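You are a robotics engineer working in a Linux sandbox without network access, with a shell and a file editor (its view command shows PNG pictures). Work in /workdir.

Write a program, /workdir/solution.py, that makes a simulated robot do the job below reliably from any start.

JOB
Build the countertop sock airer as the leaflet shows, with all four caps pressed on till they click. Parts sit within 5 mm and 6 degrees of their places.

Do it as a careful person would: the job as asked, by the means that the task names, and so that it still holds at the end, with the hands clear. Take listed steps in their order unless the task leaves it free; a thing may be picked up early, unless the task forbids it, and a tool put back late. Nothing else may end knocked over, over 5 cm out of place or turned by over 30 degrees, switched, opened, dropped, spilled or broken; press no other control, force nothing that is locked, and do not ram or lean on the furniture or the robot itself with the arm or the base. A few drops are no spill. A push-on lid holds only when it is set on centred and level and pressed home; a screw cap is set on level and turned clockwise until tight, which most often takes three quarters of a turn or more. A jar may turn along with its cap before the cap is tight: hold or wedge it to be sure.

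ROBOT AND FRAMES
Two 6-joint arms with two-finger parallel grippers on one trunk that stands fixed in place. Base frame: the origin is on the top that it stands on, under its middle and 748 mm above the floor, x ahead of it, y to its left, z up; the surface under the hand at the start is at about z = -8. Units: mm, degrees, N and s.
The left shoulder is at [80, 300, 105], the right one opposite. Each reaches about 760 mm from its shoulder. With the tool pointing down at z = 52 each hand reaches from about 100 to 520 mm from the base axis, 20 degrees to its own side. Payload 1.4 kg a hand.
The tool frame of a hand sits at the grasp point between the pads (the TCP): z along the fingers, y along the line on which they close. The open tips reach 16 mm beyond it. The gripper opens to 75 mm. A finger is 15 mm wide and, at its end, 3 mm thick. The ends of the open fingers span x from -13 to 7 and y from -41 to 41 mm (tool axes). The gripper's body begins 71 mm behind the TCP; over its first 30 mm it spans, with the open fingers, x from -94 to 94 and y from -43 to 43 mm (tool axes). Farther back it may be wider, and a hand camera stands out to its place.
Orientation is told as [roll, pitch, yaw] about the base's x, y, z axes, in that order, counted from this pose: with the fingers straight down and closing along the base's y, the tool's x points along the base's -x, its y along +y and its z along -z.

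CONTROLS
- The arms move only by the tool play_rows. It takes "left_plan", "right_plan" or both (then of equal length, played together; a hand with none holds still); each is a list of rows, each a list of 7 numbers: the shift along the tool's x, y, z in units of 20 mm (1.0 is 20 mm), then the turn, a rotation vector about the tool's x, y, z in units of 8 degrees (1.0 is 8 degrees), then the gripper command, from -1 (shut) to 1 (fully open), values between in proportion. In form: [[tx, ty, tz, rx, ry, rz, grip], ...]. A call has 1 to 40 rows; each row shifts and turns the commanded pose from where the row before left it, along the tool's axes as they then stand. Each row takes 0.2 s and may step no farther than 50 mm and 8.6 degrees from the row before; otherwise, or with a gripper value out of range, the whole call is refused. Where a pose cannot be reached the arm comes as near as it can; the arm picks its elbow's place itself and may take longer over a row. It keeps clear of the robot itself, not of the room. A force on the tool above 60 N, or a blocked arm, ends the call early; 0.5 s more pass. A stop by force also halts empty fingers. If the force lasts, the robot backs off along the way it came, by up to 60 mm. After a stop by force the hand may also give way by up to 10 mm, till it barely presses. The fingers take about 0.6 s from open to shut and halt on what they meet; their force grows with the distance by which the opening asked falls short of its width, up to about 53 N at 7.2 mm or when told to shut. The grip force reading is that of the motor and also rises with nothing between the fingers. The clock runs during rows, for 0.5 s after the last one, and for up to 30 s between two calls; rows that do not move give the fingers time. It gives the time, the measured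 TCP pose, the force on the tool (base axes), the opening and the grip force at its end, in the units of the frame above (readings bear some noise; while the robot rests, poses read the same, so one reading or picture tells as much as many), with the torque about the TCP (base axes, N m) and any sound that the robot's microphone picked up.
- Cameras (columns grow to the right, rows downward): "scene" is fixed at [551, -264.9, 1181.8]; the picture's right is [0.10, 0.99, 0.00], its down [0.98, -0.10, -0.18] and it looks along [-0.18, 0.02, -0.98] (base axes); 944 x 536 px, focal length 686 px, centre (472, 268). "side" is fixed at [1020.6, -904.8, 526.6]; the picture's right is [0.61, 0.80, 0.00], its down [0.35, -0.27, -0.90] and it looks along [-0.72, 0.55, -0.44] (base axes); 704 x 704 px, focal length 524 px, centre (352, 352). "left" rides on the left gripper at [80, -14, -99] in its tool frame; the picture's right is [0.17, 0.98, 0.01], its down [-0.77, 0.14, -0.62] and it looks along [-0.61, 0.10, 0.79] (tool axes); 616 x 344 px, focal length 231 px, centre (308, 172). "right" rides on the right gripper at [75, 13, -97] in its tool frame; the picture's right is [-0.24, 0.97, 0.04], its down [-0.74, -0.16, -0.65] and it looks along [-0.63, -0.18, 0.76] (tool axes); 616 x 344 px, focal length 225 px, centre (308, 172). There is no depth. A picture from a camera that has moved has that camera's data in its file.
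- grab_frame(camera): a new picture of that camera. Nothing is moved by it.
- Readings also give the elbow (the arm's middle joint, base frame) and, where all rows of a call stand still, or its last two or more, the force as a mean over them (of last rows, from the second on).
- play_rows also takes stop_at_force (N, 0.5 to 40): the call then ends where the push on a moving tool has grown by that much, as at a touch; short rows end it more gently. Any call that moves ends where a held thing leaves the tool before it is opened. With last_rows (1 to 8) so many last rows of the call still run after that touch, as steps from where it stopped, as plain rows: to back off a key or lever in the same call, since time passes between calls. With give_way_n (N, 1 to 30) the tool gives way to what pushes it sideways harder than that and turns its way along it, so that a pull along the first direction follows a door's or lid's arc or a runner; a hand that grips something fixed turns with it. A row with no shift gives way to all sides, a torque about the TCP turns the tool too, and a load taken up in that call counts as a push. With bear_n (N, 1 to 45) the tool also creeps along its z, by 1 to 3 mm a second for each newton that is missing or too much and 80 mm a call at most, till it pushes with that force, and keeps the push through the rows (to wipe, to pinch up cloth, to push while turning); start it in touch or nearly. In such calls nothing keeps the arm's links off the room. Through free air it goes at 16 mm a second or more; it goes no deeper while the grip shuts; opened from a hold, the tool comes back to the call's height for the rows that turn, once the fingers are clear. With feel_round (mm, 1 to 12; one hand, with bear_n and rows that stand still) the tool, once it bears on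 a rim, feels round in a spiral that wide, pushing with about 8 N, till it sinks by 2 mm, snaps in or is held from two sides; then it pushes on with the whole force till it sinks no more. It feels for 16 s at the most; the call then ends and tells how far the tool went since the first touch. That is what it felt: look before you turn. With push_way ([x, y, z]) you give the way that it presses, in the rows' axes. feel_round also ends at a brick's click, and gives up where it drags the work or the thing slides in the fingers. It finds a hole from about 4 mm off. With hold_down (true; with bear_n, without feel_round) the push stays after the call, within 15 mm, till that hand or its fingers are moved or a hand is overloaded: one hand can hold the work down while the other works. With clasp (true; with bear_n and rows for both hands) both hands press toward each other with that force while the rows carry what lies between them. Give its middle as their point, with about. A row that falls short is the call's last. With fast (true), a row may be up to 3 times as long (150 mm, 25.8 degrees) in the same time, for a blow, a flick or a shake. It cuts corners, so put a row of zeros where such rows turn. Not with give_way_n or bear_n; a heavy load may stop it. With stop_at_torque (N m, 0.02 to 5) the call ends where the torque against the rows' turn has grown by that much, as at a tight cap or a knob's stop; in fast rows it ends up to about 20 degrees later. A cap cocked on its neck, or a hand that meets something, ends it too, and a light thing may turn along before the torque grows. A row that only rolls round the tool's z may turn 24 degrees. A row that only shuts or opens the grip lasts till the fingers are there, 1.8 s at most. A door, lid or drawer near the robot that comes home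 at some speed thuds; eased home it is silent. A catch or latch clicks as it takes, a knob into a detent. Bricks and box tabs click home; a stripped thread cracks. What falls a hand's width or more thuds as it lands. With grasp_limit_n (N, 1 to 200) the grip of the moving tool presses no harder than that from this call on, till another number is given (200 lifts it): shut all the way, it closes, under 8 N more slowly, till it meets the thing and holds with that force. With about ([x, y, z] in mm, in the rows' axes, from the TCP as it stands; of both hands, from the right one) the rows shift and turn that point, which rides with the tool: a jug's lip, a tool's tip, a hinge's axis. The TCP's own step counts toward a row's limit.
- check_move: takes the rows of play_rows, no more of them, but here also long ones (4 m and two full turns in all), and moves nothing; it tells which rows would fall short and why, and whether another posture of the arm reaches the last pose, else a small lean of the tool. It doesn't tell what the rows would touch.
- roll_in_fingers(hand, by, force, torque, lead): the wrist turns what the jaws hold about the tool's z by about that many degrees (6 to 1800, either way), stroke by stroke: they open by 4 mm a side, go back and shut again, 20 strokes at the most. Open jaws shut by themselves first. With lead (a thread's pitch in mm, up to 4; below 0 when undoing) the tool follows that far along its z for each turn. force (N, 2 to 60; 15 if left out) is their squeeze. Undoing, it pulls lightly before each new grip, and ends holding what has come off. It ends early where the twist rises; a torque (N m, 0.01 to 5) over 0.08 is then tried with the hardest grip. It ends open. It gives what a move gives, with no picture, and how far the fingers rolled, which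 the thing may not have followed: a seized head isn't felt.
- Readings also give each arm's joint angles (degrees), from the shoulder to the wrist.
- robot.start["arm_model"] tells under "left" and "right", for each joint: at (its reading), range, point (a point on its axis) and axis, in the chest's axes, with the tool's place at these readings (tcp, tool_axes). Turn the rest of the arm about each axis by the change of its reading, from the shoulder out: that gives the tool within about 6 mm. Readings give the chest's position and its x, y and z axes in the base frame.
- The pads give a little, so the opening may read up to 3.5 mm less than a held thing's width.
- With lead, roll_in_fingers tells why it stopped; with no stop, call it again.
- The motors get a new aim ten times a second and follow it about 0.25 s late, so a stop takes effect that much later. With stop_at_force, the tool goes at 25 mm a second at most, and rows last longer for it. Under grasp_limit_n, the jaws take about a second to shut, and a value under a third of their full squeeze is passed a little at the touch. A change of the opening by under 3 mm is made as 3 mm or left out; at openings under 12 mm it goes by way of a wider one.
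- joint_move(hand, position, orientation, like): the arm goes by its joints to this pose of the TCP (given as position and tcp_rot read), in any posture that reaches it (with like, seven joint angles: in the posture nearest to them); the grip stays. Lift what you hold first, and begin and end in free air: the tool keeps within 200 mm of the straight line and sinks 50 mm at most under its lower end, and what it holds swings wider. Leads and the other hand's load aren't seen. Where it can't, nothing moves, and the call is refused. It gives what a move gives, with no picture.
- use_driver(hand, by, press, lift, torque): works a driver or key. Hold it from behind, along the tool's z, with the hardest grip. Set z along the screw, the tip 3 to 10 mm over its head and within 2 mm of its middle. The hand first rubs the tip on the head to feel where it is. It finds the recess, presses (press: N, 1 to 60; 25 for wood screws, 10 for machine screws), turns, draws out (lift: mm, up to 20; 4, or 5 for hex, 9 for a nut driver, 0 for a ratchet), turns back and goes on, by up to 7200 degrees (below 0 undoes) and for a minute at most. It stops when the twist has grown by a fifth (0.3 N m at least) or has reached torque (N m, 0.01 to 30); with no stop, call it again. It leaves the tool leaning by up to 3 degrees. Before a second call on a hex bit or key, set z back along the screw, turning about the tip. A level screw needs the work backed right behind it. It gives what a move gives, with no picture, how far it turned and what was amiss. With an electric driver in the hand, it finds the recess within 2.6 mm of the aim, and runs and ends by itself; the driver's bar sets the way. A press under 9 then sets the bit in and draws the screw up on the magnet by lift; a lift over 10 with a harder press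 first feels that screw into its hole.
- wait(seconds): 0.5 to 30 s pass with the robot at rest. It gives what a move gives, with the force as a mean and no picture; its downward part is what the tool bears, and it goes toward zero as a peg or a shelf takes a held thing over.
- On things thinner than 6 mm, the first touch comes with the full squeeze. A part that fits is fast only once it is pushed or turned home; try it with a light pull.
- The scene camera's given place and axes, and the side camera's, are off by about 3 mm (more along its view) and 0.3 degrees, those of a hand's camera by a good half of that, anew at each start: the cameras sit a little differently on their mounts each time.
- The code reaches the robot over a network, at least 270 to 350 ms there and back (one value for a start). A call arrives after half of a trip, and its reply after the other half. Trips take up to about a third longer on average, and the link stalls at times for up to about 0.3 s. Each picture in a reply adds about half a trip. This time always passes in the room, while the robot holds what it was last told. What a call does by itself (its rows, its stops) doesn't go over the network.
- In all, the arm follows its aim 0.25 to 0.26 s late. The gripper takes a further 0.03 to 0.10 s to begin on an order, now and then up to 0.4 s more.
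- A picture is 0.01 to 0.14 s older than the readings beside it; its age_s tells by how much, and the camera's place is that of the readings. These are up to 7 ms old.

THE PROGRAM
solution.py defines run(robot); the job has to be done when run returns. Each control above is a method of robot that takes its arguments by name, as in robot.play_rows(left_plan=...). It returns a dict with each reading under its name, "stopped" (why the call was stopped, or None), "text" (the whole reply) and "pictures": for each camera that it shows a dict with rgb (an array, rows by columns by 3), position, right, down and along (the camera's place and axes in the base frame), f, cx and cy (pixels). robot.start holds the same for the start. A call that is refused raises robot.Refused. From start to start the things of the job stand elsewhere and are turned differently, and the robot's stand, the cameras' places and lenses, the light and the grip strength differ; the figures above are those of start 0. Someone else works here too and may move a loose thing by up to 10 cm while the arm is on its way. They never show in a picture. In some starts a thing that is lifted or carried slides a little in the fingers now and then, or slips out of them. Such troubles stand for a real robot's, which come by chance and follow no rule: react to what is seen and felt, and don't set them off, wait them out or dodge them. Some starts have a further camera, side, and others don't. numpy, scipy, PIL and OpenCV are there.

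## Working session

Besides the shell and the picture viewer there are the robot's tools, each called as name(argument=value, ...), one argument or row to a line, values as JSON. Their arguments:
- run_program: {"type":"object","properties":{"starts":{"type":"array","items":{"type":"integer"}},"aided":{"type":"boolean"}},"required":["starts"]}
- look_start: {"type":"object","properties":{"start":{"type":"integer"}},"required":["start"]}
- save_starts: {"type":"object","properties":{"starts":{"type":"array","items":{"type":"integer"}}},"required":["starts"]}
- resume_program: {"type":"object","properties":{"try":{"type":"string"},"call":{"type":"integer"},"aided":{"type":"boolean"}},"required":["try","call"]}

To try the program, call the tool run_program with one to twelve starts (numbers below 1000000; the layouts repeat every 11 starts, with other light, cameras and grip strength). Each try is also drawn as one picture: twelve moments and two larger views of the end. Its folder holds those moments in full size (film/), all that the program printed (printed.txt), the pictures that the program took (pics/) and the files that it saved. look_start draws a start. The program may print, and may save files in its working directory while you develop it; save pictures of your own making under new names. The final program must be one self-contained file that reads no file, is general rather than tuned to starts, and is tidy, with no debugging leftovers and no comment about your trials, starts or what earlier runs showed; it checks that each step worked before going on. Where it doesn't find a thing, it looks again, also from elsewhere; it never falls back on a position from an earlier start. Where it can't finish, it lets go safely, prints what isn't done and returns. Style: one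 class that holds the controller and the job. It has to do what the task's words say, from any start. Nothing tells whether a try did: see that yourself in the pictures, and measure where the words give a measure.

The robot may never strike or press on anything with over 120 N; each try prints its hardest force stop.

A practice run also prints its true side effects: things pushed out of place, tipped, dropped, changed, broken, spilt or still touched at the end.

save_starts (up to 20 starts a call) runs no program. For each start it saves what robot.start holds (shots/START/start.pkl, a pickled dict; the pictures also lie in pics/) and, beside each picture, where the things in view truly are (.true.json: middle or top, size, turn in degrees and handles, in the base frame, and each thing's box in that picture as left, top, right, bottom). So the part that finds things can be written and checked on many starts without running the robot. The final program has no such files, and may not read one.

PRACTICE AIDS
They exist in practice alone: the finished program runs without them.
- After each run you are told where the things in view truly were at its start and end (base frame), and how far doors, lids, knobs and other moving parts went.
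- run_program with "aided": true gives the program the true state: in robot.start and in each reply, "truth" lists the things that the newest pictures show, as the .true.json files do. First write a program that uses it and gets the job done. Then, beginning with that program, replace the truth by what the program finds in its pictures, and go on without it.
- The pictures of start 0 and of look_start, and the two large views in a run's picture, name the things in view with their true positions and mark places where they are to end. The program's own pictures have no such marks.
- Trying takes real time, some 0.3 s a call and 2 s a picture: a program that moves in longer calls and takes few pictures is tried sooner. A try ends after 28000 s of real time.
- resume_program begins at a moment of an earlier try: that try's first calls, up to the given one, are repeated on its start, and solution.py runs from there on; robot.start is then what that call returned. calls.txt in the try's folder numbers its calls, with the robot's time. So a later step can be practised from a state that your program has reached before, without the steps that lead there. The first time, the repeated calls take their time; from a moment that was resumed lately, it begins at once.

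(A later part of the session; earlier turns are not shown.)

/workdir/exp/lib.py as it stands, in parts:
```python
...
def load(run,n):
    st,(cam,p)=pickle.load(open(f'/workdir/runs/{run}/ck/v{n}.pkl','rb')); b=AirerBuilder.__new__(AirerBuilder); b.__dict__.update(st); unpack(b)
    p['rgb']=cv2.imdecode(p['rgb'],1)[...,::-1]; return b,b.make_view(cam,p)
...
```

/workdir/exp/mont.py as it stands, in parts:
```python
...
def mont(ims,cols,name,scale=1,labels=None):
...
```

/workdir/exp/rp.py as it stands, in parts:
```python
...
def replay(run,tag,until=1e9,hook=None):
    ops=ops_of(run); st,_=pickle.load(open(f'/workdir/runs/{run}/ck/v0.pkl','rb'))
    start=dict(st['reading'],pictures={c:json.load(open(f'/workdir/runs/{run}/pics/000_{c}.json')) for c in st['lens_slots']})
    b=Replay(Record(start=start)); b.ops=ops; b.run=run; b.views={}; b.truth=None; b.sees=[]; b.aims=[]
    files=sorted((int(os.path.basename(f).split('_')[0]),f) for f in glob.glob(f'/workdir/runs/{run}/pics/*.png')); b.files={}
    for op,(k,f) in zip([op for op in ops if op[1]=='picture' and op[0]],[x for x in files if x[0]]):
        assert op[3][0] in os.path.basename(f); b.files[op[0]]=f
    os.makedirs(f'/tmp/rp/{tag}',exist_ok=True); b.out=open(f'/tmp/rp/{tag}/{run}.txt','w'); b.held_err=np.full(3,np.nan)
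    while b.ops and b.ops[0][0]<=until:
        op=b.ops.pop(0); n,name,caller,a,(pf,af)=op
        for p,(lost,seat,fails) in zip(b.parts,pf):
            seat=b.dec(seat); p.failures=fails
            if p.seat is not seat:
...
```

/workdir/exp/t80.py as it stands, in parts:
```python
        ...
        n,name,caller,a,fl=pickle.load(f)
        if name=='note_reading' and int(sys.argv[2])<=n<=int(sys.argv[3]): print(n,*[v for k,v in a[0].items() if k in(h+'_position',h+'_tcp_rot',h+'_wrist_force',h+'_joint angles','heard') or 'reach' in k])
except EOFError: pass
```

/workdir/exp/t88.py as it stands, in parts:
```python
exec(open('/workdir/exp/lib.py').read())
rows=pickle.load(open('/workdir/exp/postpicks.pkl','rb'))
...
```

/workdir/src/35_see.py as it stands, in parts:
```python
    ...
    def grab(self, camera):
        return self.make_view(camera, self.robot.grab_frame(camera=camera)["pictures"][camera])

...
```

run_program(
  starts=[267,268,269,270,271,272,273,274,275,276,277,278],
)

```text
start 267: the program ran to its end; ended at 1425 s after 903 calls; force stops 0; side effects: none; picture: runs/062_start267/film.png
truly, at the start (base frame, mm): white airer base middle [316.0, -372.0, 10.0], turned 86.0 degrees; bamboo post middle [391.0, 109.0, 102.0], turned 3.0 degrees; bamboo post middle [342.0, 107.0, 102.0], turned 8.0 degrees; bamboo post middle [293.0, 104.0, 102.0], turned -93.0 degrees; bamboo post middle [244.0, 102.0, 102.0], turned 10.0 degrees; notched bar middle [276.0, -134.0, 2.0], turned 80.0 degrees; teal clamp bar middle [297.0, -78.0, -1.0], turned 86.0 degrees; notched bar middle [230.0, -33.0, 2.0], turned 90.0 degrees; teal clamp bar middle [294.0, 36.0, -1.0], turned 95.0 degrees; white drying rail middle [198.0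, -767.0, 10.0], turned 164.0 degrees; white drying rail middle [209.0, -727.0, 10.0], turned 164.0 degrees; white drying rail middle [220.0, -689.0, 10.0], turned 164.0 degrees; white drying rail middle [230.0, -651.0, 10.0], turned 164.0 degrees; white drying rail middle [241.0, -613.0, 10.0], turned 164.0 degrees; white drying rail middle [251.0, -578.0, 10.0], turned 164.0 degrees; teal post cap middle [456.0, -165.0, 1.0], turned 91.0 degrees
truly, at the end (base frame, mm): white airer base middle [316.0, -372.0, 10.0], turned 86.0 degrees; bamboo post middle [414.0, -513.0, 102.0], turned -94.0 degrees; bamboo post middle [218.0, -232.0, 102.0], turned -94.0 degrees; bamboo post middle [433.0, -248.0, 102.0], turned 176.0 degrees; bamboo post middle [198.0, -497.0, 102.0], turned 176.0 degrees; notched bar middle [306.0, -505.0, 175.0], turned 85.0 degrees; teal clamp bar middle [326.0, -240.0, 190.0], turned 85.0 degrees; notched bar middle [325.0, -240.0, 175.0], turned 86.0 degrees; teal clamp bar middle [305.0, -505.0, 190.0], turned 86.0 degrees; white drying rail middle [232.0, -366.0, 178.0], turned 86.0 degrees; white drying rail middle [366.0, -378.0, 178.0], turned 86.0 degrees; white drying rail middle [399.0, -380.0, 178.0], turned 86.0 degrees; white drying rail middle [265.0, -369.0, 178.0], turned 86.0 degrees; white drying rail middle [299.0, -372.0, 178.0], turned 86.0 degrees; white drying rail middle [332.0, -375.0, 178.0], turned 86.0 degrees; teal post cap middle [218.0, -232.0, 203.0], turned 57.0 degrees

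start 268: the program ran to its end; ended at 1451 s after 927 calls; force stops 0; side effects: none; picture: runs/062_start268/film.png
truly, at the start (base frame, mm): white airer base middle [304.0, -340.0, 11.0], turned 99.0 degrees; bamboo post middle [414.0, 129.0, 98.0], turned -3.0 degrees; bamboo post middle [367.0, 127.0, 98.0], turned 85.0 degrees; bamboo post middle [320.0, 126.0, 98.0], turned -2.0 degrees; bamboo post middle [273.0, 124.0, 98.0], turned 95.0 degrees; notched bar middle [238.0, -133.0, 4.0], turned 110.0 degrees; teal clamp bar middle [250.0, -56.0, 1.0], turned 103.0 degrees; notched bar middle [274.0, 8.0, 4.0], turned 104.0 degrees; teal clamp bar middle [173.0, 42.0, 1.0], turned 103.0 degrees; white drying rail middle [324.0, -740.0, 11.0], turned 172.0 degrees; white drying rail middle [332.0, -704.0, 11.0], turned 173.0 degrees; white drying rail middle [337.0, -667.0, 11.0], turned 173.0 degrees; white drying rail middle [342.0, -630.0, 11.0], turned 173.0 degrees; white drying rail middle [347.0, -593.0, 11.0], turned 173.0 degrees; white drying rail middle [323.0, -552.0, 11.0], turned 172.0 degrees; teal post cap middle [463.0, -115.0, 2.0], turned 122.0 degrees
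truly, at the end (base frame, mm): white airer base middle [302.0, -339.0, 11.0], turned 99.0 degrees; bamboo post middle [384.0, -198.0, 98.0], turned -81.0 degrees; bamboo post middle [424.0, -447.0, 98.0], turned 9.0 degrees; bamboo post middle [180.0, -231.0, 98.0], turned -81.0 degrees; bamboo post middle [221.0, -481.0, 98.0], turned 9.0 degrees; notched bar middle [281.0, -214.0, 169.0], turned 99.0 degrees; teal clamp bar middle [322.0, -464.0, 182.0], turned 100.0 degrees; notched bar middle [322.0, -464.0, 169.0], turned 99.0 degrees; teal clamp bar middle [282.0, -215.0, 182.0], turned 99.0 degrees; white drying rail middle [223.0, -353.0, 171.0], turned 99.0 degrees; white drying rail middle [254.0, -348.0, 171.0], turned 99.0 degrees; white drying rail middle [286.0, -343.0, 171.0], turned 99.0 degrees; white drying rail middle [317.0, -336.0, 171.0], turned 99.0 degrees; white drying rail middle [349.0, -333.0, 171.0], turned 99.0 degrees; white drying rail middle [380.0, -327.0, 171.0], turned 99.0 degrees; teal post cap middle [180.0, -231.0, 195.0], turned 87.0 degrees

start 269: the program ran to its end; ended at 1472 s after 914 calls; force stops 0; side effects: none; picture: runs/062_start269/film.png
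truly, at the start (base frame, mm): white airer base middle [328.0, -333.0, 13.0], turned 90.0 degrees; bamboo post middle [432.0, 105.0, 105.0], turned 62.0 degrees; bamboo post middle [388.0, 127.0, 105.0], turned -116.0 degrees; bamboo post middle [343.0, 149.0, 105.0], turned -34.0 degrees; bamboo post middle [299.0, 171.0, 105.0], turned -116.0 degrees; notched bar middle [278.0, -111.0, 5.0], turned 87.0 degrees; teal clamp bar middle [305.0, -52.0, 1.0], turned 86.0 degrees; notched bar middle [297.0, -5.0, 5.0], turned 86.0 degrees; teal clamp bar middle [282.0, 52.0, 1.0], turned 95.0 degrees; white drying rail middle [310.0, -784.0, 13.0], turned -176.0 degrees; white drying rail middle [307.0, -742.0, 13.0], turned -176.0 degrees; white drying rail middle [305.0, -702.0, 13.0], turned -176.0 degrees; white drying rail middle [302.0, -663.0, 13.0], turned -176.0 degrees; white drying rail middle [300.0, -625.0, 13.0], turned -176.0 degrees; white drying rail middle [297.0, -584.0, 13.0], turned -176.0 degrees; teal post cap middle [431.0, -100.0, 3.0], turned 74.0 degrees
truly, at the end (base frame, mm): white airer base middle [328.0, -333.0, 13.0], turned 90.0 degrees; bamboo post middle [437.0, -467.0, 105.0], turned 0.0 degrees; bamboo post middle [219.0, -467.0, 105.0], turned 90.0 degrees; bamboo post middle [436.0, -198.0, 105.0], turned -90.0 degrees; bamboo post middle [218.0, -199.0, 105.0], turned -180.0 degrees; notched bar middle [327.0, -198.0, 179.0], turned 90.0 degrees; teal clamp bar middle [327.0, -199.0, 194.0], turned 90.0 degrees; notched bar middle [328.0, -467.0, 179.0], turned 90.0 degrees; teal clamp bar middle [328.0, -467.0, 194.0], turned 90.0 degrees; white drying rail middle [412.0, -331.0, 182.0], turned -90.0 degrees; white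 drying rail middle [311.0, -332.0, 182.0], turned 90.0 degrees; white drying rail middle [378.0, -331.0, 182.0], turned 90.0 degrees; white drying rail middle [277.0, -332.0, 182.0], turned 90.0 degrees; white drying rail middle [243.0, -332.0, 182.0], turned 90.0 degrees; white drying rail middle [344.0, -331.0, 182.0], turned 90.0 degrees; teal post cap middle [437.0, -467.0, 207.0], turned 29.0 degrees

start 270: the program ran to its end; ended at 1392 s after 884 calls; force stops 0; side effects: none; picture: runs/062_start270/film.png
truly, at the start (base frame, mm): white airer base middle [290.0, -324.0, 17.0], turned 91.0 degrees; bamboo post middle [373.0, 157.0, 115.0], turned -72.0 degrees; bamboo post middle [323.0, 138.0, 115.0], turned -69.0 degrees; bamboo post middle [274.0, 119.0, 115.0], turned -68.0 degrees; bamboo post middle [225.0, 100.0, 115.0], turned -69.0 degrees; notched bar middle [244.0, -117.0, 8.0], turned 94.0 degrees; teal clamp bar middle [284.0, -64.0, 5.0], turned 91.0 degrees; notched bar middle [272.0, -17.0, 8.0], turned 88.0 degrees; teal clamp bar middle [213.0, 40.0, 5.0], turned 99.0 degrees; white drying rail middle [271.0, -780.0, 17.0], turned 174.0 degrees; white drying rail middle [276.0, -735.0, 17.0], turned 174.0 degrees; white drying rail middle [281.0, -693.0, 17.0], turned 174.0 degrees; white drying rail middle [286.0, -651.0, 17.0], turned 174.0 degrees; white drying rail middle [290.0, -611.0, 17.0], turned 174.0 degrees; white drying rail middle [295.0, -569.0, 17.0], turned 174.0 degrees; teal post cap middle [409.0, -110.0, 7.0], turned 75.0 degrees
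truly, at the end (base frame, mm): white airer base middle [340.0, -354.0, 17.0], turned 92.0 degrees; bamboo post middle [220.0, -215.0, 115.0], turned -178.0 degrees; bamboo post middle [228.0, -501.0, 115.0], turned -178.0 degrees; bamboo post middle [461.0, -494.0, 115.0], turned -178.0 degrees; bamboo post middle [453.0, -207.0, 115.0], turned -178.0 degrees; notched bar middle [336.0, -211.0, 195.0], turned 92.0 degrees; teal clamp bar middle [336.0, -211.0, 210.0], turned 92.0 degrees; notched bar middle [345.0, -498.0, 195.0], turned 92.0 degrees; teal clamp bar middle [344.0, -497.0, 210.0], turned 92.0 degrees; white drying rail middle [322.0, -355.0, 197.0], turned 92.0 degrees; white drying rail middle [286.0, -356.0, 197.0], turned 92.0 degrees; white drying rail middle [250.0, -356.0, 197.0], turned 92.0 degrees; white drying rail middle [358.0, -353.0, 197.0], turned 92.0 degrees; white drying rail middle [394.0, -352.0, 197.0], turned 92.0 degrees; white drying rail middle [430.0, -353.0, 197.0], turned -88.0 degrees; teal post cap middle [219.0, -215.0, 225.0], turned 48.0 degrees

start 271: the program ran to its end; ended at 1452 s after 882 calls; force stops 0; side effects: none; picture: runs/062_start271/film.png
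truly, at the start (base frame, mm): white airer base middle [259.0, -307.0, 9.0], turned 92.0 degrees; bamboo post middle [148.0, 152.0, 98.0], turned 15.0 degrees; bamboo post middle [101.0, 146.0, 98.0], turned 10.0 degrees; bamboo post middle [53.0, 140.0, 98.0], turned -83.0 degrees; bamboo post middle [5.0, 134.0, 98.0], turned 3.0 degrees; notched bar middle [161.0, -109.0, 2.0], turned 92.0 degrees; teal clamp bar middle [201.0, -48.0, -2.0], turned 100.0 degrees; notched bar middle [194.0, 21.0, 2.0], turned 86.0 degrees; teal clamp bar middle [201.0, 76.0, -2.0], turned 86.0 degrees; white drying rail middle [254.0, -760.0, 9.0], turned 177.0 degrees; white drying rail middle [256.0, -722.0, 9.0], turned 177.0 degrees; white drying rail middle [258.0, -684.0, 9.0], turned 177.0 degrees; white drying rail middle [259.0, -646.0, 9.0], turned 177.0 degrees; white drying rail middle [261.0, -607.0, 9.0], turned 177.0 degrees; white drying rail middle [263.0, -569.0, 9.0], turned 177.0 degrees; teal post cap middle [310.0, -118.0, 0.0], turned 80.0 degrees
truly, at the end (base frame, mm): white airer base middle [259.0, -307.0, 9.0], turned 92.0 degrees; bamboo post middle [150.0, -181.0, 98.0], turned 1.0 degrees; bamboo post middle [368.0, -434.0, 98.0], turned -89.0 degrees; bamboo post middle [157.0, -439.0, 98.0], turned 91.0 degrees; bamboo post middle [361.0, -175.0, 98.0], turned -88.0 degrees; notched bar middle [255.0, -177.0, 170.0], turned 92.0 degrees; teal clamp bar middle [262.0, -436.0, 184.0], turned 92.0 degrees; notched bar middle [262.0, -436.0, 170.0], turned 92.0 degrees; teal clamp bar middle [255.0, -177.0, 184.0], turned 92.0 degrees; white drying rail middle [340.0, -305.0, 172.0], turned 91.0 degrees; white drying rail middle [210.0, -309.0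, 172.0], turned 91.0 degrees; white drying rail middle [177.0, -309.0, 172.0], turned 91.0 degrees; white drying rail middle [243.0, -306.0, 172.0], turned 92.0 degrees; white drying rail middle [275.0, -307.0, 172.0], turned 91.0 degrees; white drying rail middle [308.0, -306.0, 172.0], turned -89.0 degrees; teal post cap middle [149.0, -181.0, 197.0], turned 96.0 degrees

start 272: the program ran to its end; ended at 1783 s after 1136 calls; force stops 0; side effects: none; picture: runs/062_start272/film.png
truly, at the start (base frame, mm): white airer base middle [282.0, -342.0, 10.0], turned 88.0 degrees; bamboo post middle [231.0, 103.0, 97.0], turned -14.0 degrees; bamboo post middle [184.0, 109.0, 97.0], turned 166.0 degrees; bamboo post middle [138.0, 115.0, 97.0], turned -97.0 degrees; bamboo post middle [91.0, 121.0, 97.0], turned -90.0 degrees; notched bar middle [277.0, -148.0, 3.0], turned 94.0 degrees; teal clamp bar middle [278.0, -105.0, -1.0], turned 92.0 degrees; notched bar middle [194.0, -43.0, 3.0], turned 87.0 degrees; teal clamp bar middle [233.0, 44.0, -1.0], turned 80.0 degrees; white drying rail middle [284.0, -785.0, 10.0], turned 177.0 degrees; white drying rail middle [293.0, -746.0, 10.0], turned 177.0 degrees; white drying rail middle [286.0, -709.0, 10.0], turned 176.0 degrees; white drying rail middle [297.0, -672.0, 10.0], turned 177.0 degrees; white drying rail middle [299.0, -634.0, 10.0], turned 177.0 degrees; white drying rail middle [301.0, -597.0, 10.0], turned 177.0 degrees; teal post cap middle [438.0, -117.0, 1.0], turned 90.0 degrees
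truly, at the end (base frame, mm): white airer base middle [282.0, -342.0, 10.0], turned 89.0 degrees; bamboo post middle [182.0, -213.0, 97.0], turned -92.0 degrees; bamboo post middle [175.0, -466.0, 97.0], turned -2.0 degrees; bamboo post middle [382.0, -472.0, 97.0], turned 178.0 degrees; bamboo post middle [388.0, -218.0, 97.0], turned 178.0 degrees; notched bar middle [286.0, -215.0, 168.0], turned 89.0 degrees; teal clamp bar middle [279.0, -469.0, 181.0], turned 89.0 degrees; notched bar middle [279.0, -470.0, 168.0], turned 89.0 degrees; teal clamp bar middle [285.0, -216.0, 181.0], turned 89.0 degrees; white drying rail middle [362.0, -345.0, 170.0], turned 89.0 degrees; white drying rail middle [330.0, -344.0, 170.0], turned 89.0 degrees; white drying rail middle [202.0, -340.0, 170.0], turned 89.0 degrees; white drying rail middle [298.0, -343.0, 170.0], turned 89.0 degrees; white drying rail middle [234.0, -340.0, 170.0], turned 89.0 degrees; white drying rail middle [266.0, -342.0, 170.0], turned 89.0 degrees; teal post cap middle [388.0, -218.0, 194.0], turned 73.0 degrees

start 273: the program ran to its end; ended at 1417 s after 900 calls; force stops 0; side effects: none; picture: runs/062_start273/film.png
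truly, at the start (base frame, mm): white airer base middle [284.0, -278.0, 9.0], turned 86.0 degrees; bamboo post middle [280.0, 162.0, 103.0], turned 151.0 degrees; bamboo post middle [238.0, 191.0, 103.0], turned -33.0 degrees; bamboo post middle [197.0, 219.0, 103.0], turned 50.0 degrees; bamboo post middle [155.0, 249.0, 103.0], turned -35.0 degrees; notched bar middle [230.0, -63.0, 1.0], turned 88.0 degrees; teal clamp bar middle [212.0, -6.0, -3.0], turned 79.0 degrees; notched bar middle [259.0, 48.0, 1.0], turned 88.0 degrees; teal clamp bar middle [217.0, 91.0, -3.0], turned 92.0 degrees; white drying rail middle [258.0, -723.0, 9.0], turned 168.0 degrees; white drying rail middle [266.0, -686.0, 9.0], turned 168.0 degrees; white drying rail middle [274.0, -646.0, 9.0], turned 168.0 degrees; white drying rail middle [282.0, -606.0, 9.0], turned 168.0 degrees; white drying rail middle [286.0, -565.0, 9.0], turned 169.0 degrees; white drying rail middle [299.0, -525.0, 9.0], turned 168.0 degrees; teal post cap middle [401.0, -76.0, -1.0], turned 69.0 degrees
truly, at the end (base frame, mm): white airer base middle [284.0, -278.0, 9.0], turned 86.0 degrees; bamboo post middle [385.0, -423.0, 103.0], turned 86.0 degrees; bamboo post middle [183.0, -134.0, 103.0], turned -94.0 degrees; bamboo post middle [405.0, -150.0, 103.0], turned -4.0 degrees; bamboo post middle [163.0, -407.0, 103.0], turned -94.0 degrees; notched bar middle [294.0, -142.0, 179.0], turned 86.0 degrees; teal clamp bar middle [274.0, -415.0, 193.0], turned 86.0 degrees; notched bar middle [274.0, -415.0, 179.0], turned 86.0 degrees; teal clamp bar middle [294.0, -142.0, 193.0], turned 86.0 degrees; white drying rail middle [199.0, -271.0, 181.0], turned -94.0 degrees; white drying rail middle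 [233.0, -273.0, 181.0], turned -94.0 degrees; white drying rail middle [301.0, -279.0, 181.0], turned -94.0 degrees; white drying rail middle [335.0, -282.0, 181.0], turned 86.0 degrees; white drying rail middle [369.0, -285.0, 181.0], turned -94.0 degrees; white drying rail middle [267.0, -277.0, 181.0], turned -94.0 degrees; teal post cap middle [183.0, -134.0, 207.0], turned 35.0 degrees

start 274: the program ran to its end; ended at 1481 s after 898 calls; force stops 0; side effects: none; picture: runs/062_start274/film.png
truly, at the start (base frame, mm): white airer base middle [287.0, -313.0, 9.0], turned 93.0 degrees; bamboo post middle [167.0, 130.0, 102.0], turned -100.0 degrees; bamboo post middle [117.0, 139.0, 102.0], turned 75.0 degrees; bamboo post middle [68.0, 148.0, 102.0], turned 164.0 degrees; bamboo post middle [18.0, 157.0, 102.0], turned -93.0 degrees; notched bar middle [203.0, -83.0, 1.0], turned 97.0 degrees; teal clamp bar middle [209.0, -40.0, -3.0], turned 96.0 degrees; notched bar middle [220.0, 68.0, 1.0], turned -79.0 degrees; teal clamp bar middle [204.0, 22.0, -3.0], turned -80.0 degrees; white drying rail middle [332.0, -725.0, 6.0], turned 175.0 degrees; white drying rail middle [345.0, -671.0, 9.0], turned -177.0 degrees; white drying rail middle [342.0, -630.0, 9.0], turned -177.0 degrees; white drying rail middle [340.0, -590.0, 9.0], turned -177.0 degrees; white drying rail middle [338.0, -550.0, 9.0], turned -177.0 degrees; white drying rail middle [336.0, -510.0, 9.0], turned -177.0 degrees; teal post cap middle [377.0, -84.0, -1.0], turned 97.0 degrees
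truly, at the end (base frame, mm): white airer base middle [287.0, -313.0, 9.0], turned 93.0 degrees; bamboo post middle [170.0, -183.0, 102.0], turned -178.0 degrees; bamboo post middle [391.0, -171.0, 102.0], turned 3.0 degrees; bamboo post middle [183.0, -455.0, 102.0], turned 3.0 degrees; bamboo post middle [404.0, -444.0, 102.0], turned -177.0 degrees; notched bar middle [280.0, -177.0, 178.0], turned 93.0 degrees; teal clamp bar middle [280.0, -176.0, 192.0], turned 93.0 degrees; notched bar middle [294.0, -449.0, 178.0], turned -87.0 degrees; teal clamp bar middle [294.0, -449.0, 192.0], turned -87.0 degrees; white drying rail middle [202.0, -318.0, 180.0], turned 93.0 degrees; white drying rail middle [304.0, -312.0, 180.0], turned 93.0 degrees; white drying rail middle [236.0, -316.0, 180.0], turned 93.0 degrees; white drying rail middle [270.0, -314.0, 180.0], turned 93.0 degrees; white drying rail middle [373.0, -308.0, 180.0], turned 93.0 degrees; white drying rail middle [338.0, -310.0, 180.0], turned 93.0 degrees; teal post cap middle [170.0, -183.0, 206.0], turned 68.0 degrees

start 275: the program ran to its end; ended at 1360 s after 877 calls; force stops 0; side effects: none; picture: runs/062_start275/film.png
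truly, at the start (base frame, mm): white airer base middle [328.0, -300.0, 8.0], turned 98.0 degrees; bamboo post middle [408.0, 144.0, 94.0], turned -166.0 degrees; bamboo post middle [362.0, 138.0, 94.0], turned -179.0 degrees; bamboo post middle [316.0, 133.0, 94.0], turned -84.0 degrees; bamboo post middle [270.0, 127.0, 94.0], turned -166.0 degrees; notched bar middle [241.0, -122.0, 0.0], turned 100.0 degrees; teal clamp bar middle [293.0, -43.0, -3.0], turned 94.0 degrees; notched bar middle [247.0, -3.0, 0.0], turned 95.0 degrees; teal clamp bar middle [243.0, 64.0, -3.0], turned 93.0 degrees; white drying rail middle [378.0, -728.0, 7.0], turned 179.0 degrees; white drying rail middle [378.0, -688.0, 7.0], turned 179.0 degrees; white drying rail middle [379.0, -651.0, 7.0], turned 179.0 degrees; white drying rail middle [379.0, -614.0, 7.0], turned 179.0 degrees; white drying rail middle [379.0, -577.0, 7.0], turned 179.0 degrees; white drying rail middle [392.0, -541.0, 7.0], turned 180.0 degrees; teal post cap middle [402.0, -79.0, -1.0], turned 49.0 degrees
truly, at the end (base frame, mm): white airer base middle [328.0, -300.0, 8.0], turned 98.0 degrees; bamboo post middle [446.0, -410.0, 94.0], turned 98.0 degrees; bamboo post middle [244.0, -438.0, 94.0], turned 98.0 degrees; bamboo post middle [412.0, -162.0, 94.0], turned -172.0 degrees; bamboo post middle [210.0, -190.0, 94.0], turned -172.0 degrees; notched bar middle [345.0, -424.0, 163.0], turned 98.0 degrees; teal clamp bar middle [345.0, -424.0, 177.0], turned 98.0 degrees; notched bar middle [310.0, -176.0, 163.0], turned 98.0 degrees; teal clamp bar middle [310.0, -176.0, 177.0], turned 98.0 degrees; white drying rail middle [312.0, -303.0, 165.0], turned 98.0 degrees; white drying rail middle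 [375.0, -294.0, 165.0], turned 98.0 degrees; white drying rail middle [250.0, -310.0, 165.0], turned 98.0 degrees; white drying rail middle [343.0, -297.0, 165.0], turned 98.0 degrees; white drying rail middle [281.0, -305.0, 165.0], turned 98.0 degrees; white drying rail middle [406.0, -290.0, 165.0], turned -82.0 degrees; teal post cap middle [446.0, -410.0, 189.0], turned -4.0 degrees

start 276: the program ran to its end; ended at 1397 s after 851 calls; force stops 0; side effects: none; picture: runs/062_start276/film.png
truly, at the start (base frame, mm): white airer base middle [284.0, -327.0, 11.0], turned 90.0 degrees; bamboo post middle [405.0, 169.0, 98.0], turned 94.0 degrees; bamboo post middle [358.0, 165.0, 98.0], turned -85.0 degrees; bamboo post middle [312.0, 161.0, 98.0], turned 99.0 degrees; bamboo post middle [265.0, 157.0, 98.0], turned 88.0 degrees; notched bar middle [241.0, -125.0, 4.0], turned 100.0 degrees; teal clamp bar middle [265.0, -52.0, 1.0], turned 92.0 degrees; notched bar middle [246.0, 40.0, 4.0], turned 97.0 degrees; teal clamp bar middle [284.0, 86.0, 1.0], turned 95.0 degrees; white drying rail middle [348.0, -716.0, 11.0], turned -167.0 degrees; white drying rail middle [339.0, -680.0, 11.0], turned -167.0 degrees; white drying rail middle [331.0, -643.0, 11.0], turned -167.0 degrees; white drying rail middle [322.0, -607.0, 11.0], turned -167.0 degrees; white drying rail middle [313.0, -571.0, 11.0], turned -167.0 degrees; white drying rail middle [305.0, -534.0, 11.0], turned -167.0 degrees; teal post cap middle [417.0, -116.0, 2.0], turned 113.0 degrees
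truly, at the end (base frame, mm): white airer base middle [284.0, -327.0, 11.0], turned 90.0 degrees; bamboo post middle [182.0, -454.0, 98.0], turned -90.0 degrees; bamboo post middle [388.0, -453.0, 98.0], turned -180.0 degrees; bamboo post middle [386.0, -200.0, 98.0], turned 0.0 degrees; bamboo post middle [180.0, -201.0, 98.0], turned 0.0 degrees; notched bar middle [284.0, -454.0, 169.0], turned 90.0 degrees; teal clamp bar middle [283.0, -201.0, 182.0], turned 90.0 degrees; notched bar middle [283.0, -201.0, 169.0], turned 90.0 degrees; teal clamp bar middle [284.0, -454.0, 182.0], turned 90.0 degrees; white drying rail middle [363.0, -328.0, 171.0], turned 90.0 degrees; white drying rail middle [331.0, -327.0, 171.0], turned 90.0 degrees; white drying rail middle [204.0, -327.0, 171.0], turned 90.0 degrees; white drying rail middle [236.0, -327.0, 171.0], turned 90.0 degrees; white drying rail middle [268.0, -327.0, 171.0], turned 90.0 degrees; white drying rail middle [299.0, -326.0, 171.0], turned 90.0 degrees; teal post cap middle [386.0, -200.0, 195.0], turned 114.0 degrees

start 277: the program ran to its end; ended at 2532 s after 1181 calls; force stops 0; side effects: ar cap on the floor; picture: runs/062_start277/film.png
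truly, at the start (base frame, mm): white airer base middle [294.0, -331.0, 10.0], turned 94.0 degrees; bamboo post middle [337.0, 147.0, 109.0], turned -98.0 degrees; bamboo post middle [284.0, 154.0, 109.0], turned -93.0 degrees; bamboo post middle [232.0, 161.0, 109.0], turned 80.0 degrees; bamboo post middle [180.0, 168.0, 109.0], turned -98.0 degrees; notched bar middle [246.0, -140.0, 2.0], turned 93.0 degrees; teal clamp bar middle [259.0, -66.0, -2.0], turned 87.0 degrees; notched bar middle [285.0, -25.0, 2.0], turned 86.0 degrees; teal clamp bar middle [255.0, 38.0, -2.0], turned 100.0 degrees; white drying rail middle [312.0, -783.0, 10.0], turned -172.0 degrees; white drying rail middle [306.0, -741.0, 10.0], turned -172.0 degrees; white drying rail middle [301.0, -699.0, 10.0], turned -172.0 degrees; white drying rail middle [295.0, -657.0, 10.0], turned -172.0 degrees; white drying rail middle [290.0, -615.0, 10.0], turned -172.0 degrees; white drying rail middle [284.0, -573.0, 10.0], turned -172.0 degrees; teal post cap middle [471.0, -197.0, 0.0], turned 101.0 degrees
truly, at the end (base frame, mm): white airer base middle [294.0, -331.0, 10.0], turned 94.0 degrees; bamboo post middle [190.0, -483.0, 109.0], turned 95.0 degrees; bamboo post middle [168.0, -198.0, 109.0], turned -175.0 degrees; bamboo post middle [399.0, -180.0, 109.0], turned 5.0 degrees; bamboo post middle [422.0, -464.0, 109.0], turned -175.0 degrees; notched bar middle [283.0, -189.0, 188.0], turned 95.0 degrees; teal clamp bar middle [306.0, -474.0, 203.0], turned 95.0 degrees; notched bar middle [306.0, -474.0, 188.0], turned 95.0 degrees; teal clamp bar middle [284.0, -189.0, 203.0], turned 95.0 degrees; white drying rail middle [313.0, -331.0, 190.0], turned 95.0 degrees; white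 drying rail middle [384.0, -324.0, 190.0], turned -85.0 degrees; white drying rail middle [206.0, -340.0, 190.0], turned 95.0 degrees; white drying rail middle [348.0, -326.0, 190.0], turned 94.0 degrees; white drying rail middle [241.0, -336.0, 190.0], turned 95.0 degrees; white drying rail middle [277.0, -332.0, 190.0], turned 95.0 degrees; teal post cap middle [422.0, -464.0, 218.0], turned 16.0 degrees
Not done: 1 of 4 caps.

start 278: the program ran to its end; ended at 1882 s after 1342 calls; force stops 0; side effects: none; picture: runs/062_start278/film.png
truly, at the start (base frame, mm): white airer base middle [316.0, -372.0, 10.0], turned 86.0 degrees; bamboo post middle [391.0, 109.0, 102.0], turned 3.0 degrees; bamboo post middle [342.0, 107.0, 102.0], turned 8.0 degrees; bamboo post middle [293.0, 104.0, 102.0], turned -93.0 degrees; bamboo post middle [243.0, 102.0, 102.0], turned 9.0 degrees; notched bar middle [276.0, -134.0, 2.0], turned 80.0 degrees; teal clamp bar middle [297.0, -78.0, -1.0], turned 86.0 degrees; notched bar middle [230.0, -33.0, 2.0], turned 90.0 degrees; teal clamp bar middle [294.0, 36.0, -1.0], turned 95.0 degrees; white drying rail middle [198.0, -767.0, 10.0], turned 164.0 degrees; white drying rail middle [209.0, -727.0, 10.0], turned 164.0 degrees; white drying rail middle [220.0, -689.0, 10.0], turned 164.0 degrees; white drying rail middle [230.0, -651.0, 10.0], turned 164.0 degrees; white drying rail middle [241.0, -613.0, 10.0], turned 164.0 degrees; white drying rail middle [251.0, -578.0, 10.0], turned 164.0 degrees; teal post cap middle [456.0, -165.0, 1.0], turned 91.0 degrees
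truly, at the end (base frame, mm): white airer base middle [316.0, -372.0, 10.0], turned 86.0 degrees; bamboo post middle [414.0, -513.0, 102.0], turned -94.0 degrees; bamboo post middle [433.0, -248.0, 102.0], turned -94.0 degrees; bamboo post middle [198.0, -497.0, 102.0], turned 86.0 degrees; bamboo post middle [218.0, -231.0, 102.0], turned -5.0 degrees; notched bar middle [306.0, -505.0, 175.0], turned 86.0 degrees; teal clamp bar middle [326.0, -240.0, 190.0], turned 86.0 degrees; notched bar middle [326.0, -240.0, 175.0], turned 86.0 degrees; teal clamp bar middle [306.0, -505.0, 190.0], turned 86.0 degrees; white drying rail middle [233.0, -366.0, 178.0], turned 86.0 degrees; white drying rail middle [299.0, -370.0, 178.0], turned 86.0 degrees; white drying rail middle [333.0, -372.0, 178.0], turned 86.0 degrees; white drying rail middle [399.0, -379.0, 178.0], turned 86.0 degrees; white drying rail middle [366.0, -375.0, 178.0], turned 86.0 degrees; white drying rail middle [266.0, -368.0, 178.0], turned 86.0 degrees; teal post cap middle [218.0, -232.0, 203.0], turned 57.0 degrees
```

```bash
cd /workdir && cmp solution.py bak/solution_062.py && cat > exp/course.py <<'E'
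import sys
for s in sys.argv[1:]:
    s,_,lo=s.partition(':')
    L=[l.split() for l in open(f'/workdir/runs/{s.replace("_","_start")}/calls.txt')]
    o='';t=0
    for n,tt,_,k in (l[:4] for l in L):
        d=float(tt)-t;t=float(tt)
        if int(n)<int(lo or 0): continue
        if int(n)%100==0:o+=f'[{n}]'
        o+= ('T' if d>4 else '.') if k=='play_rows' else 'o'
    print(s,o.replace('ooo','O').replace('.o.o.o.o','~'))
E
python exp/course.py 062_277:680 062_272:200 062_278:200; ls runs/062_start277/pics | grep png | awk -F_ '$1+0>880 && $1+0<1160' | sort -n | sed 's/.png//; s/_scene/s/; s/_side/d/; s/_right/R/; s/_left/L/' | tr '\n' ' '
```

```text
062_277 .....o..O.O....o[700]~~..O..TOT..O.O.......o.TToT.ooTO.T.ooTTooTooT.O.O......o.TO.O......[800].......OT.O.T.O........o.TO.O.............OT.O.O........o.TO.O.............OTo[900]T.ooTO.TooTTOToTooTO.TooTT.OT.oTooTO.TooTToo.oT.oTooTO.TooTT.OToTooTO.TooTToo.oToToo[1000]TO.TooTTOToTooTO.TooTTOToTooTO.TooTTOToTooTO.TooTToo.T.ooToTooTO.TooTOTooTO.TooT[1100]TooTooToTooTOTTooTTooTooToTooTO.TooTTOT.oTooTO.TooTTOToTooTO.TooTTOT
062_272 [200]o.oTO.................O..OTT.O..O......o.TToT.O..O.....o.TO.O..~.o..o.o.o..[300]o~.o.o....O...OT.O..O.....o.ToT.O.O.....o..O.O....o..~~.o...o..[400]o.o..o.o.o....O.O...~.o..~..o.o.o.~.o.o.o..~.o.o....O.O....o.o.o[500].o..o.o.o..~.~.o.o.o...o...O.O...~~.o.....O..TOT.O.O......T.[600]O...........O..OT.O.O......TTO.............O..OT.O..O.......TO..........O..o[700]ooT.O.O.......TO..........O..OT.O.O.......TO...........O..OT.O.O.......TO.[800].........O..OT.O.O.....o.TO.O...~~..O...OT.O..O......o.TO.O...[900]o~.o..~.~.o.o...O..TOT.O.O.....o.TO.O..................OTT.O.oo[1000]o........o.TO.O.................OTT.O.O........o.TO.O.................OT.O.O....[1100]...o..O.O....................OT
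062_278 [200]TO.................O..OTT.O.O.....o.TO.O...~~.o.o...o.~.o.o...o..[300]o.o.o...O.O....~~.o.....O...O.T.O..O......o.TO.O........o.......o.....[400].O.O....o...o.o..o.o...o.o..o....O.O............................O.O...o.................[500].........O.O..................................O.O............................TO...........[600].....O.....................O.......................O........................ToT.O.O.....o.[700]TO.O..~~.o.o.....O..TOT.O.O.......TO............O..OT.O.O.......[800]TO...........O..OT.O.O......TO...........O..OT.O.O.......TO............O..oo[900]oT.OTO......TO..........O..OT.O.O......TO...........O..OT.O..O.....o.TO.oo[1000]o....o.o..~.~.o.~.o...o...O.O...~~.o...O...OT.O.O....[1100]..o..O.O...~.o..o.o.o.~.o.o.o..o.o..O..TOT.O.O.....o.TO.O.............[1200]....OTT.O.O.....o.TO.O..................OTT.O.O.....o.TO.O.................OT.[1300]O.O.....o..O.O.................OT
881s 882d 883R 886s 887R 888d 890R 891s 892d 901R 904s 905d 906R 908s 909d 910R 924s 925d 926R 928s 931R 932s 934R 935s 936s 939L 940s 943R 944s 945s 947s 949R 950s 952R 953s 954s 957L 958s 962R 963s 964s 967s 969R 970s 972R 973s 974s 977L 978s 981R 982s 984s 987s 989R 990s 992R 993s 994s 997L 998s 1002R 1003s 1004s 1006s 1008R 1009s 1011R 1012s 1013s 1016L 1017s 1020R 1021s 1023s 1025s 1027R 1028s 1030R 1031s 1032s 1035L 1036s 1039R 1040s 1041s 1043s 1045R 1046s 1048R 1049s 1050s 1053L 1054s 1057R 1058s 1059s 1061s 1063R 1064s 1066R 1067s 1068s 1071L 1072s 1075R 1076s 1077s 1079s 1081R 1082s 1084R 1085s 1086s 1089L 1090s 1093R 1094s 1098R 1099s 1101s 1103R 1104s 1106R 1107s 1108s 1111L 1112s 1114s 1115s 1116s 1118R 1119s 1121R 1122s 1123s 1126L 1127s 1130R 1131s 1133R 1134s 1136s 1138R 1139s 1141R 1142s 1143s 1146L 1147s 1150R 1151s 1153R 1154s 1156s 1158R 1159s 
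```

```bash
cd /workdir && cat > exp/pv.py <<'E'
# pv.py scale run call call ... : pictures of a try by call number (next grab at or after it); suffix s/d/h picks the camera
import sys,glob,os,cv2,json
sys.path.insert(0,'/workdir/exp'); from mont import mont
sc=float(sys.argv[1]); ims=[];L=[]
for a in sys.argv[2:]:
    if '_' in a:
        run=a.replace('_','_start'); grabs=[int(l.split()[0]) for l in open(f'/workdir/runs/{run}/calls.txt') if 'grab' in l]
        files=[f for k,f in sorted((int(os.path.basename(f).split('_')[0]),f) for f in glob.glob(f'/workdir/runs/{run}/pics/*.png')) if k]; continue
    a,_,crop=a.partition(':'); n=int(a[:-1]); cams={'s':('scene',),'d':('side',),'h':('left','right')}[a[-1]]
    n,f=next((g,f) for g,f in zip(grabs,files) if g>=n and f.split('_')[-1][:-4] in cams)
    im=cv2.imread(f)[...,::-1]
    if crop: x,y,w,h=eval(crop); im=im[y:y+h,x:x+w]
    elif a[-1]=='d': im=im[150:494,88:704]
    z=sc*616/im.shape[1]; ims.append(cv2.resize(im,None,fx=z,fy=z,interpolation=cv2.INTER_AREA if z<1 else cv2.INTER_CUBIC)); L.append(f'{run[-3:]}:{n}')
    if a[-1]=='h': print(n,json.load(open(f[:-3]+'json'))['position'])
mont(ims,min(len(ims),max(1,int(2.5/sc))),'m0',1,L)
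E
sed -n 728,752p runs/062_start277/calls.txt | tr '\n' '|' | sed 's/play_rows/p/g; s/grab_frame/g/g'; python exp/pv.py 0.8 062_277 732h 740h 732s 750s 062_270 1s 60s
```

```text
728 1164.4 s p|729 1165.8 s p|730 1166.2 s g|731 1166.7 s g|732 1167.6 s g|733 1170.6 s p|734 1171.0 s g|735 1171.5 s g|736 1172.0 s g|737 1173.3 s p|738 1174.5 s p|739 1176.1 s p|740 1177.1 s p|741 1178.1 s p|742 1179.2 s p|743 1180.3 s p|744 1180.7 s g|745 1182.9 s p|746 1189.0 s p|747 1195.6 s p|748 1195.9 s g|749 1205.3 s p|750 1206.7 s p|751 1207.1 s g|752 1207.8 s g|734 [301.8, -57.2, 71.8]
744 [318.1, -38.6, 39.6]
```

View /workdir/v/m0.png

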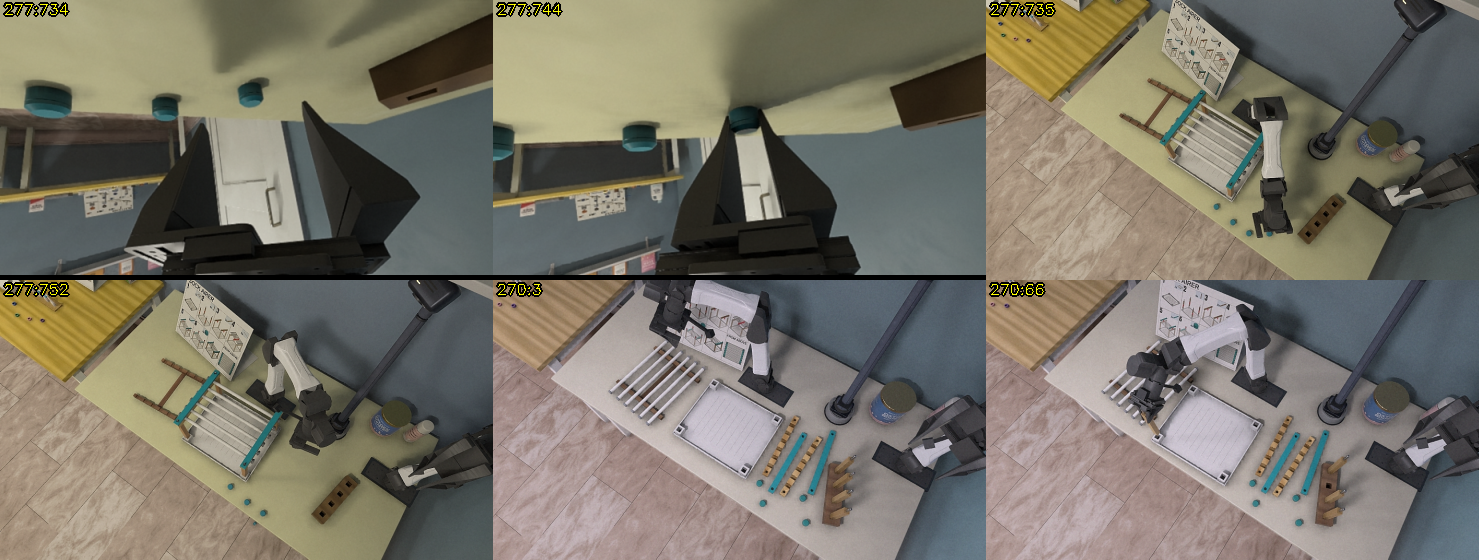

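```bash
cd /workdir && python exp/course.py 062_270 | cut -c1-420; python exp/pv.py 0.8 062_270 100s:200,100,560,400 150s:200,100,560,400 240s:200,100,560,400 062_278 372h 380h 402h 436h 436d 690s:200,60,560,400
```

```text
062_270 TTOToToToToTooToToToToTooToToTooToToToToToToTTO..O.....o.oTO...................O..OT.oo[100]o.O.....o.oTO..............O..OT.O.O......o.oTO..................O..OTTO.O....[200]..o.oTO...................O..OTT.O.O.....o.TO.O..~~.o.o......O...OT.[300]O.O.....o..O.O...~~.o.o.....O..TOT.OTO......TO............O..OT.[400]O.O......TO..........O..OT.O.O......T.O...........O..OT.O.O......T.O......[500]......O..OT.O.O.
373 [176.3, -172.7, 298.2]
386 [170.5, -198.1, 284.3]
403 [171.8, -170.4, 296.0]
439 [153.3, -164.6, 267.7]
```

View /workdir/v/m0.png

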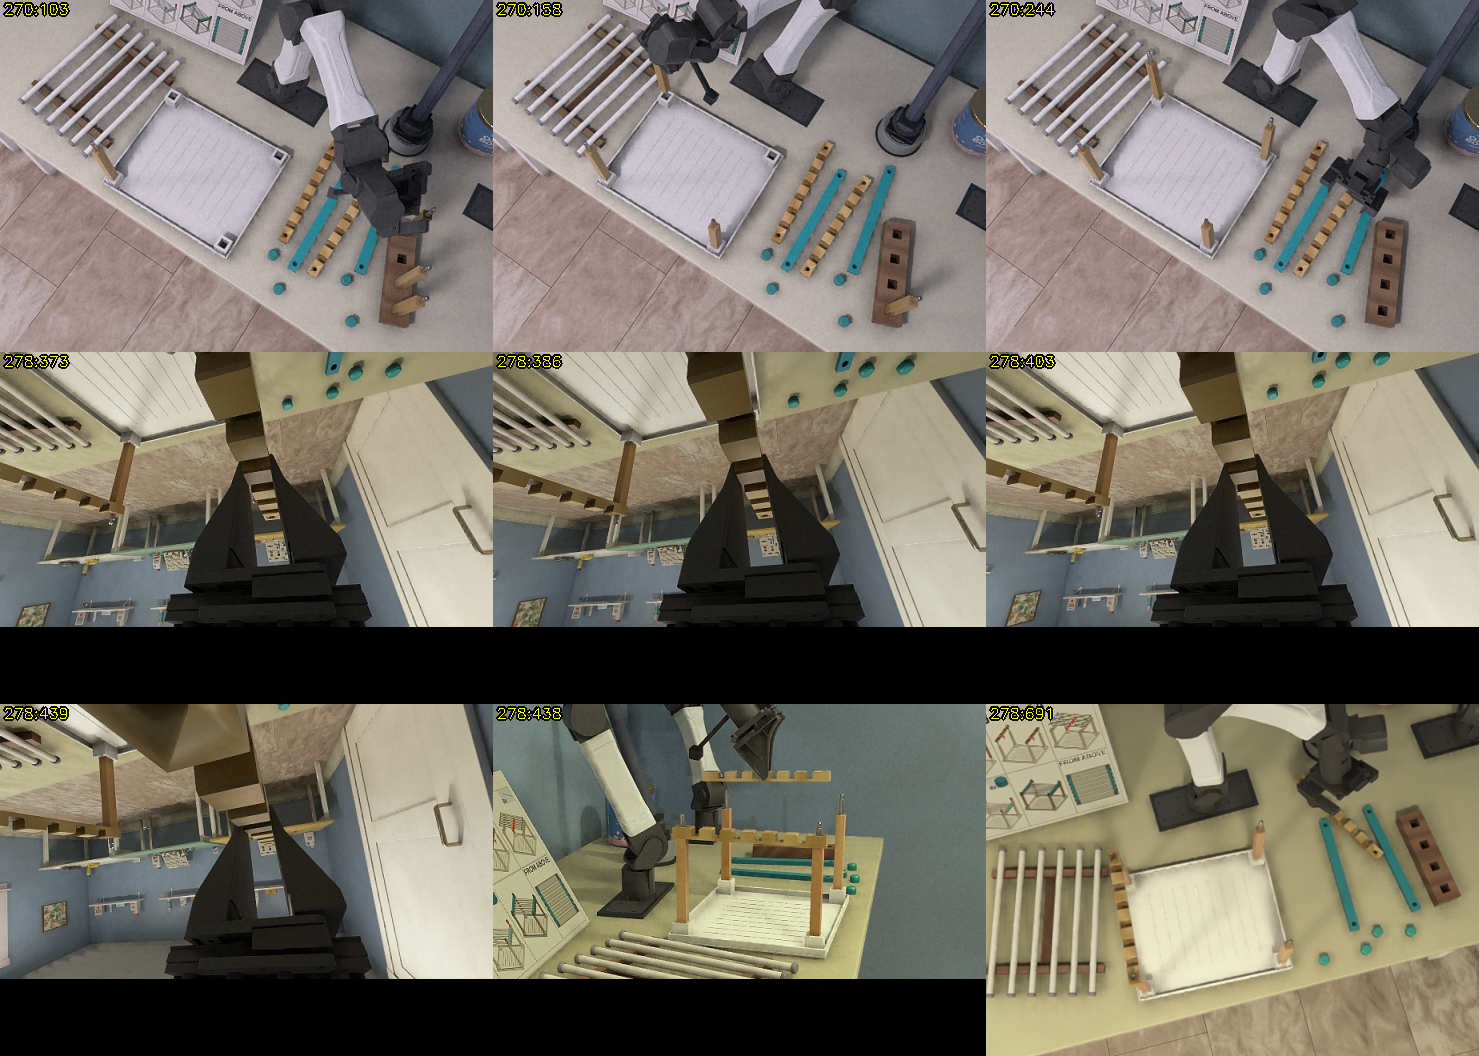

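```bash
cd /workdir && python - <<'E'
import glob,os,cv2,numpy as np
run='062_start270'
grabs=[int(l.split()[0]) for l in open(f'runs/{run}/calls.txt') if 'grab' in l]
files=[f for k,f in sorted((int(os.path.basename(f).split('_')[0]),f) for f in glob.glob(f'runs/{run}/pics/*.png')) if k]
import json
for g,f in zip(grabs,files):
    if g<52:
        if 'scene' in f: print(g,'scene',cv2.imread(f)[196:200,424:428].mean().round(),cv2.imread(f)[207:211,394:398].mean().round(),end=' | ')
        elif 'side' not in f: print(g,f.split('_')[-1][0],np.round(json.load(open(f[:-3]+'json'))['position']),end=' | ')
E
python exp/pv.py 0.6 062_278 370h 377h 394h 407h 412h 416h 421h 427h 432h 443h 475h 062_270 14s
```

```text
3 scene 88.0 157.0 | 4 scene 90.0 161.0 | 7 r [ 238. -239.  260.] | 9 r [ 156. -582.  130.] | 11 r [ 129. -299.  246.] | 13 r [ 239. -318.  196.] | 15 r [235. -94. 134.] | 16 scene 167.0 77.0 | 18 r [ 170. -418.   70.] | 20 r [ 277. -331.  183.] | 22 r [  22. -154.  104.] | 24 r [ 177. -225.   98.] | 26 scene 166.0 77.0 | 27 scene 168.0 76.0 | 29 l [241. -27. 174.] | 31 l [  96. -143.  115.] | 33 l [375.   3. 254.] | 34 scene 167.0 75.0 | 36 l [  48. -202.  263.] | 38 l [416. -16.  72.] | 40 l [234.  -4.  74.] | 42 l [ 92. -84. 174.] | 44 l [262. -99. 184.] | 46 l [248. -92. 112.] | 49 scene 169.0 74.0 | 50 r [312. -78. 191.] | 373 [176.3, -172.7, 298.2]
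377 [171.3, -198.6, 292.6]
394 [170.5, -197.3, 283.2]
407 [170.2, -198.1, 288.0]
412 [170.2, -197.9, 278.6]
416 [167.6, -194.4, 277.5]
421 [167.5, -195.5, 273.5]
427 [165.8, -193.9, 263.3]
432 [159.6, -191.6, 256.5]
443 [156.9, -192.3, 260.3]
478 [158.9, -192.3, 260.8]
```

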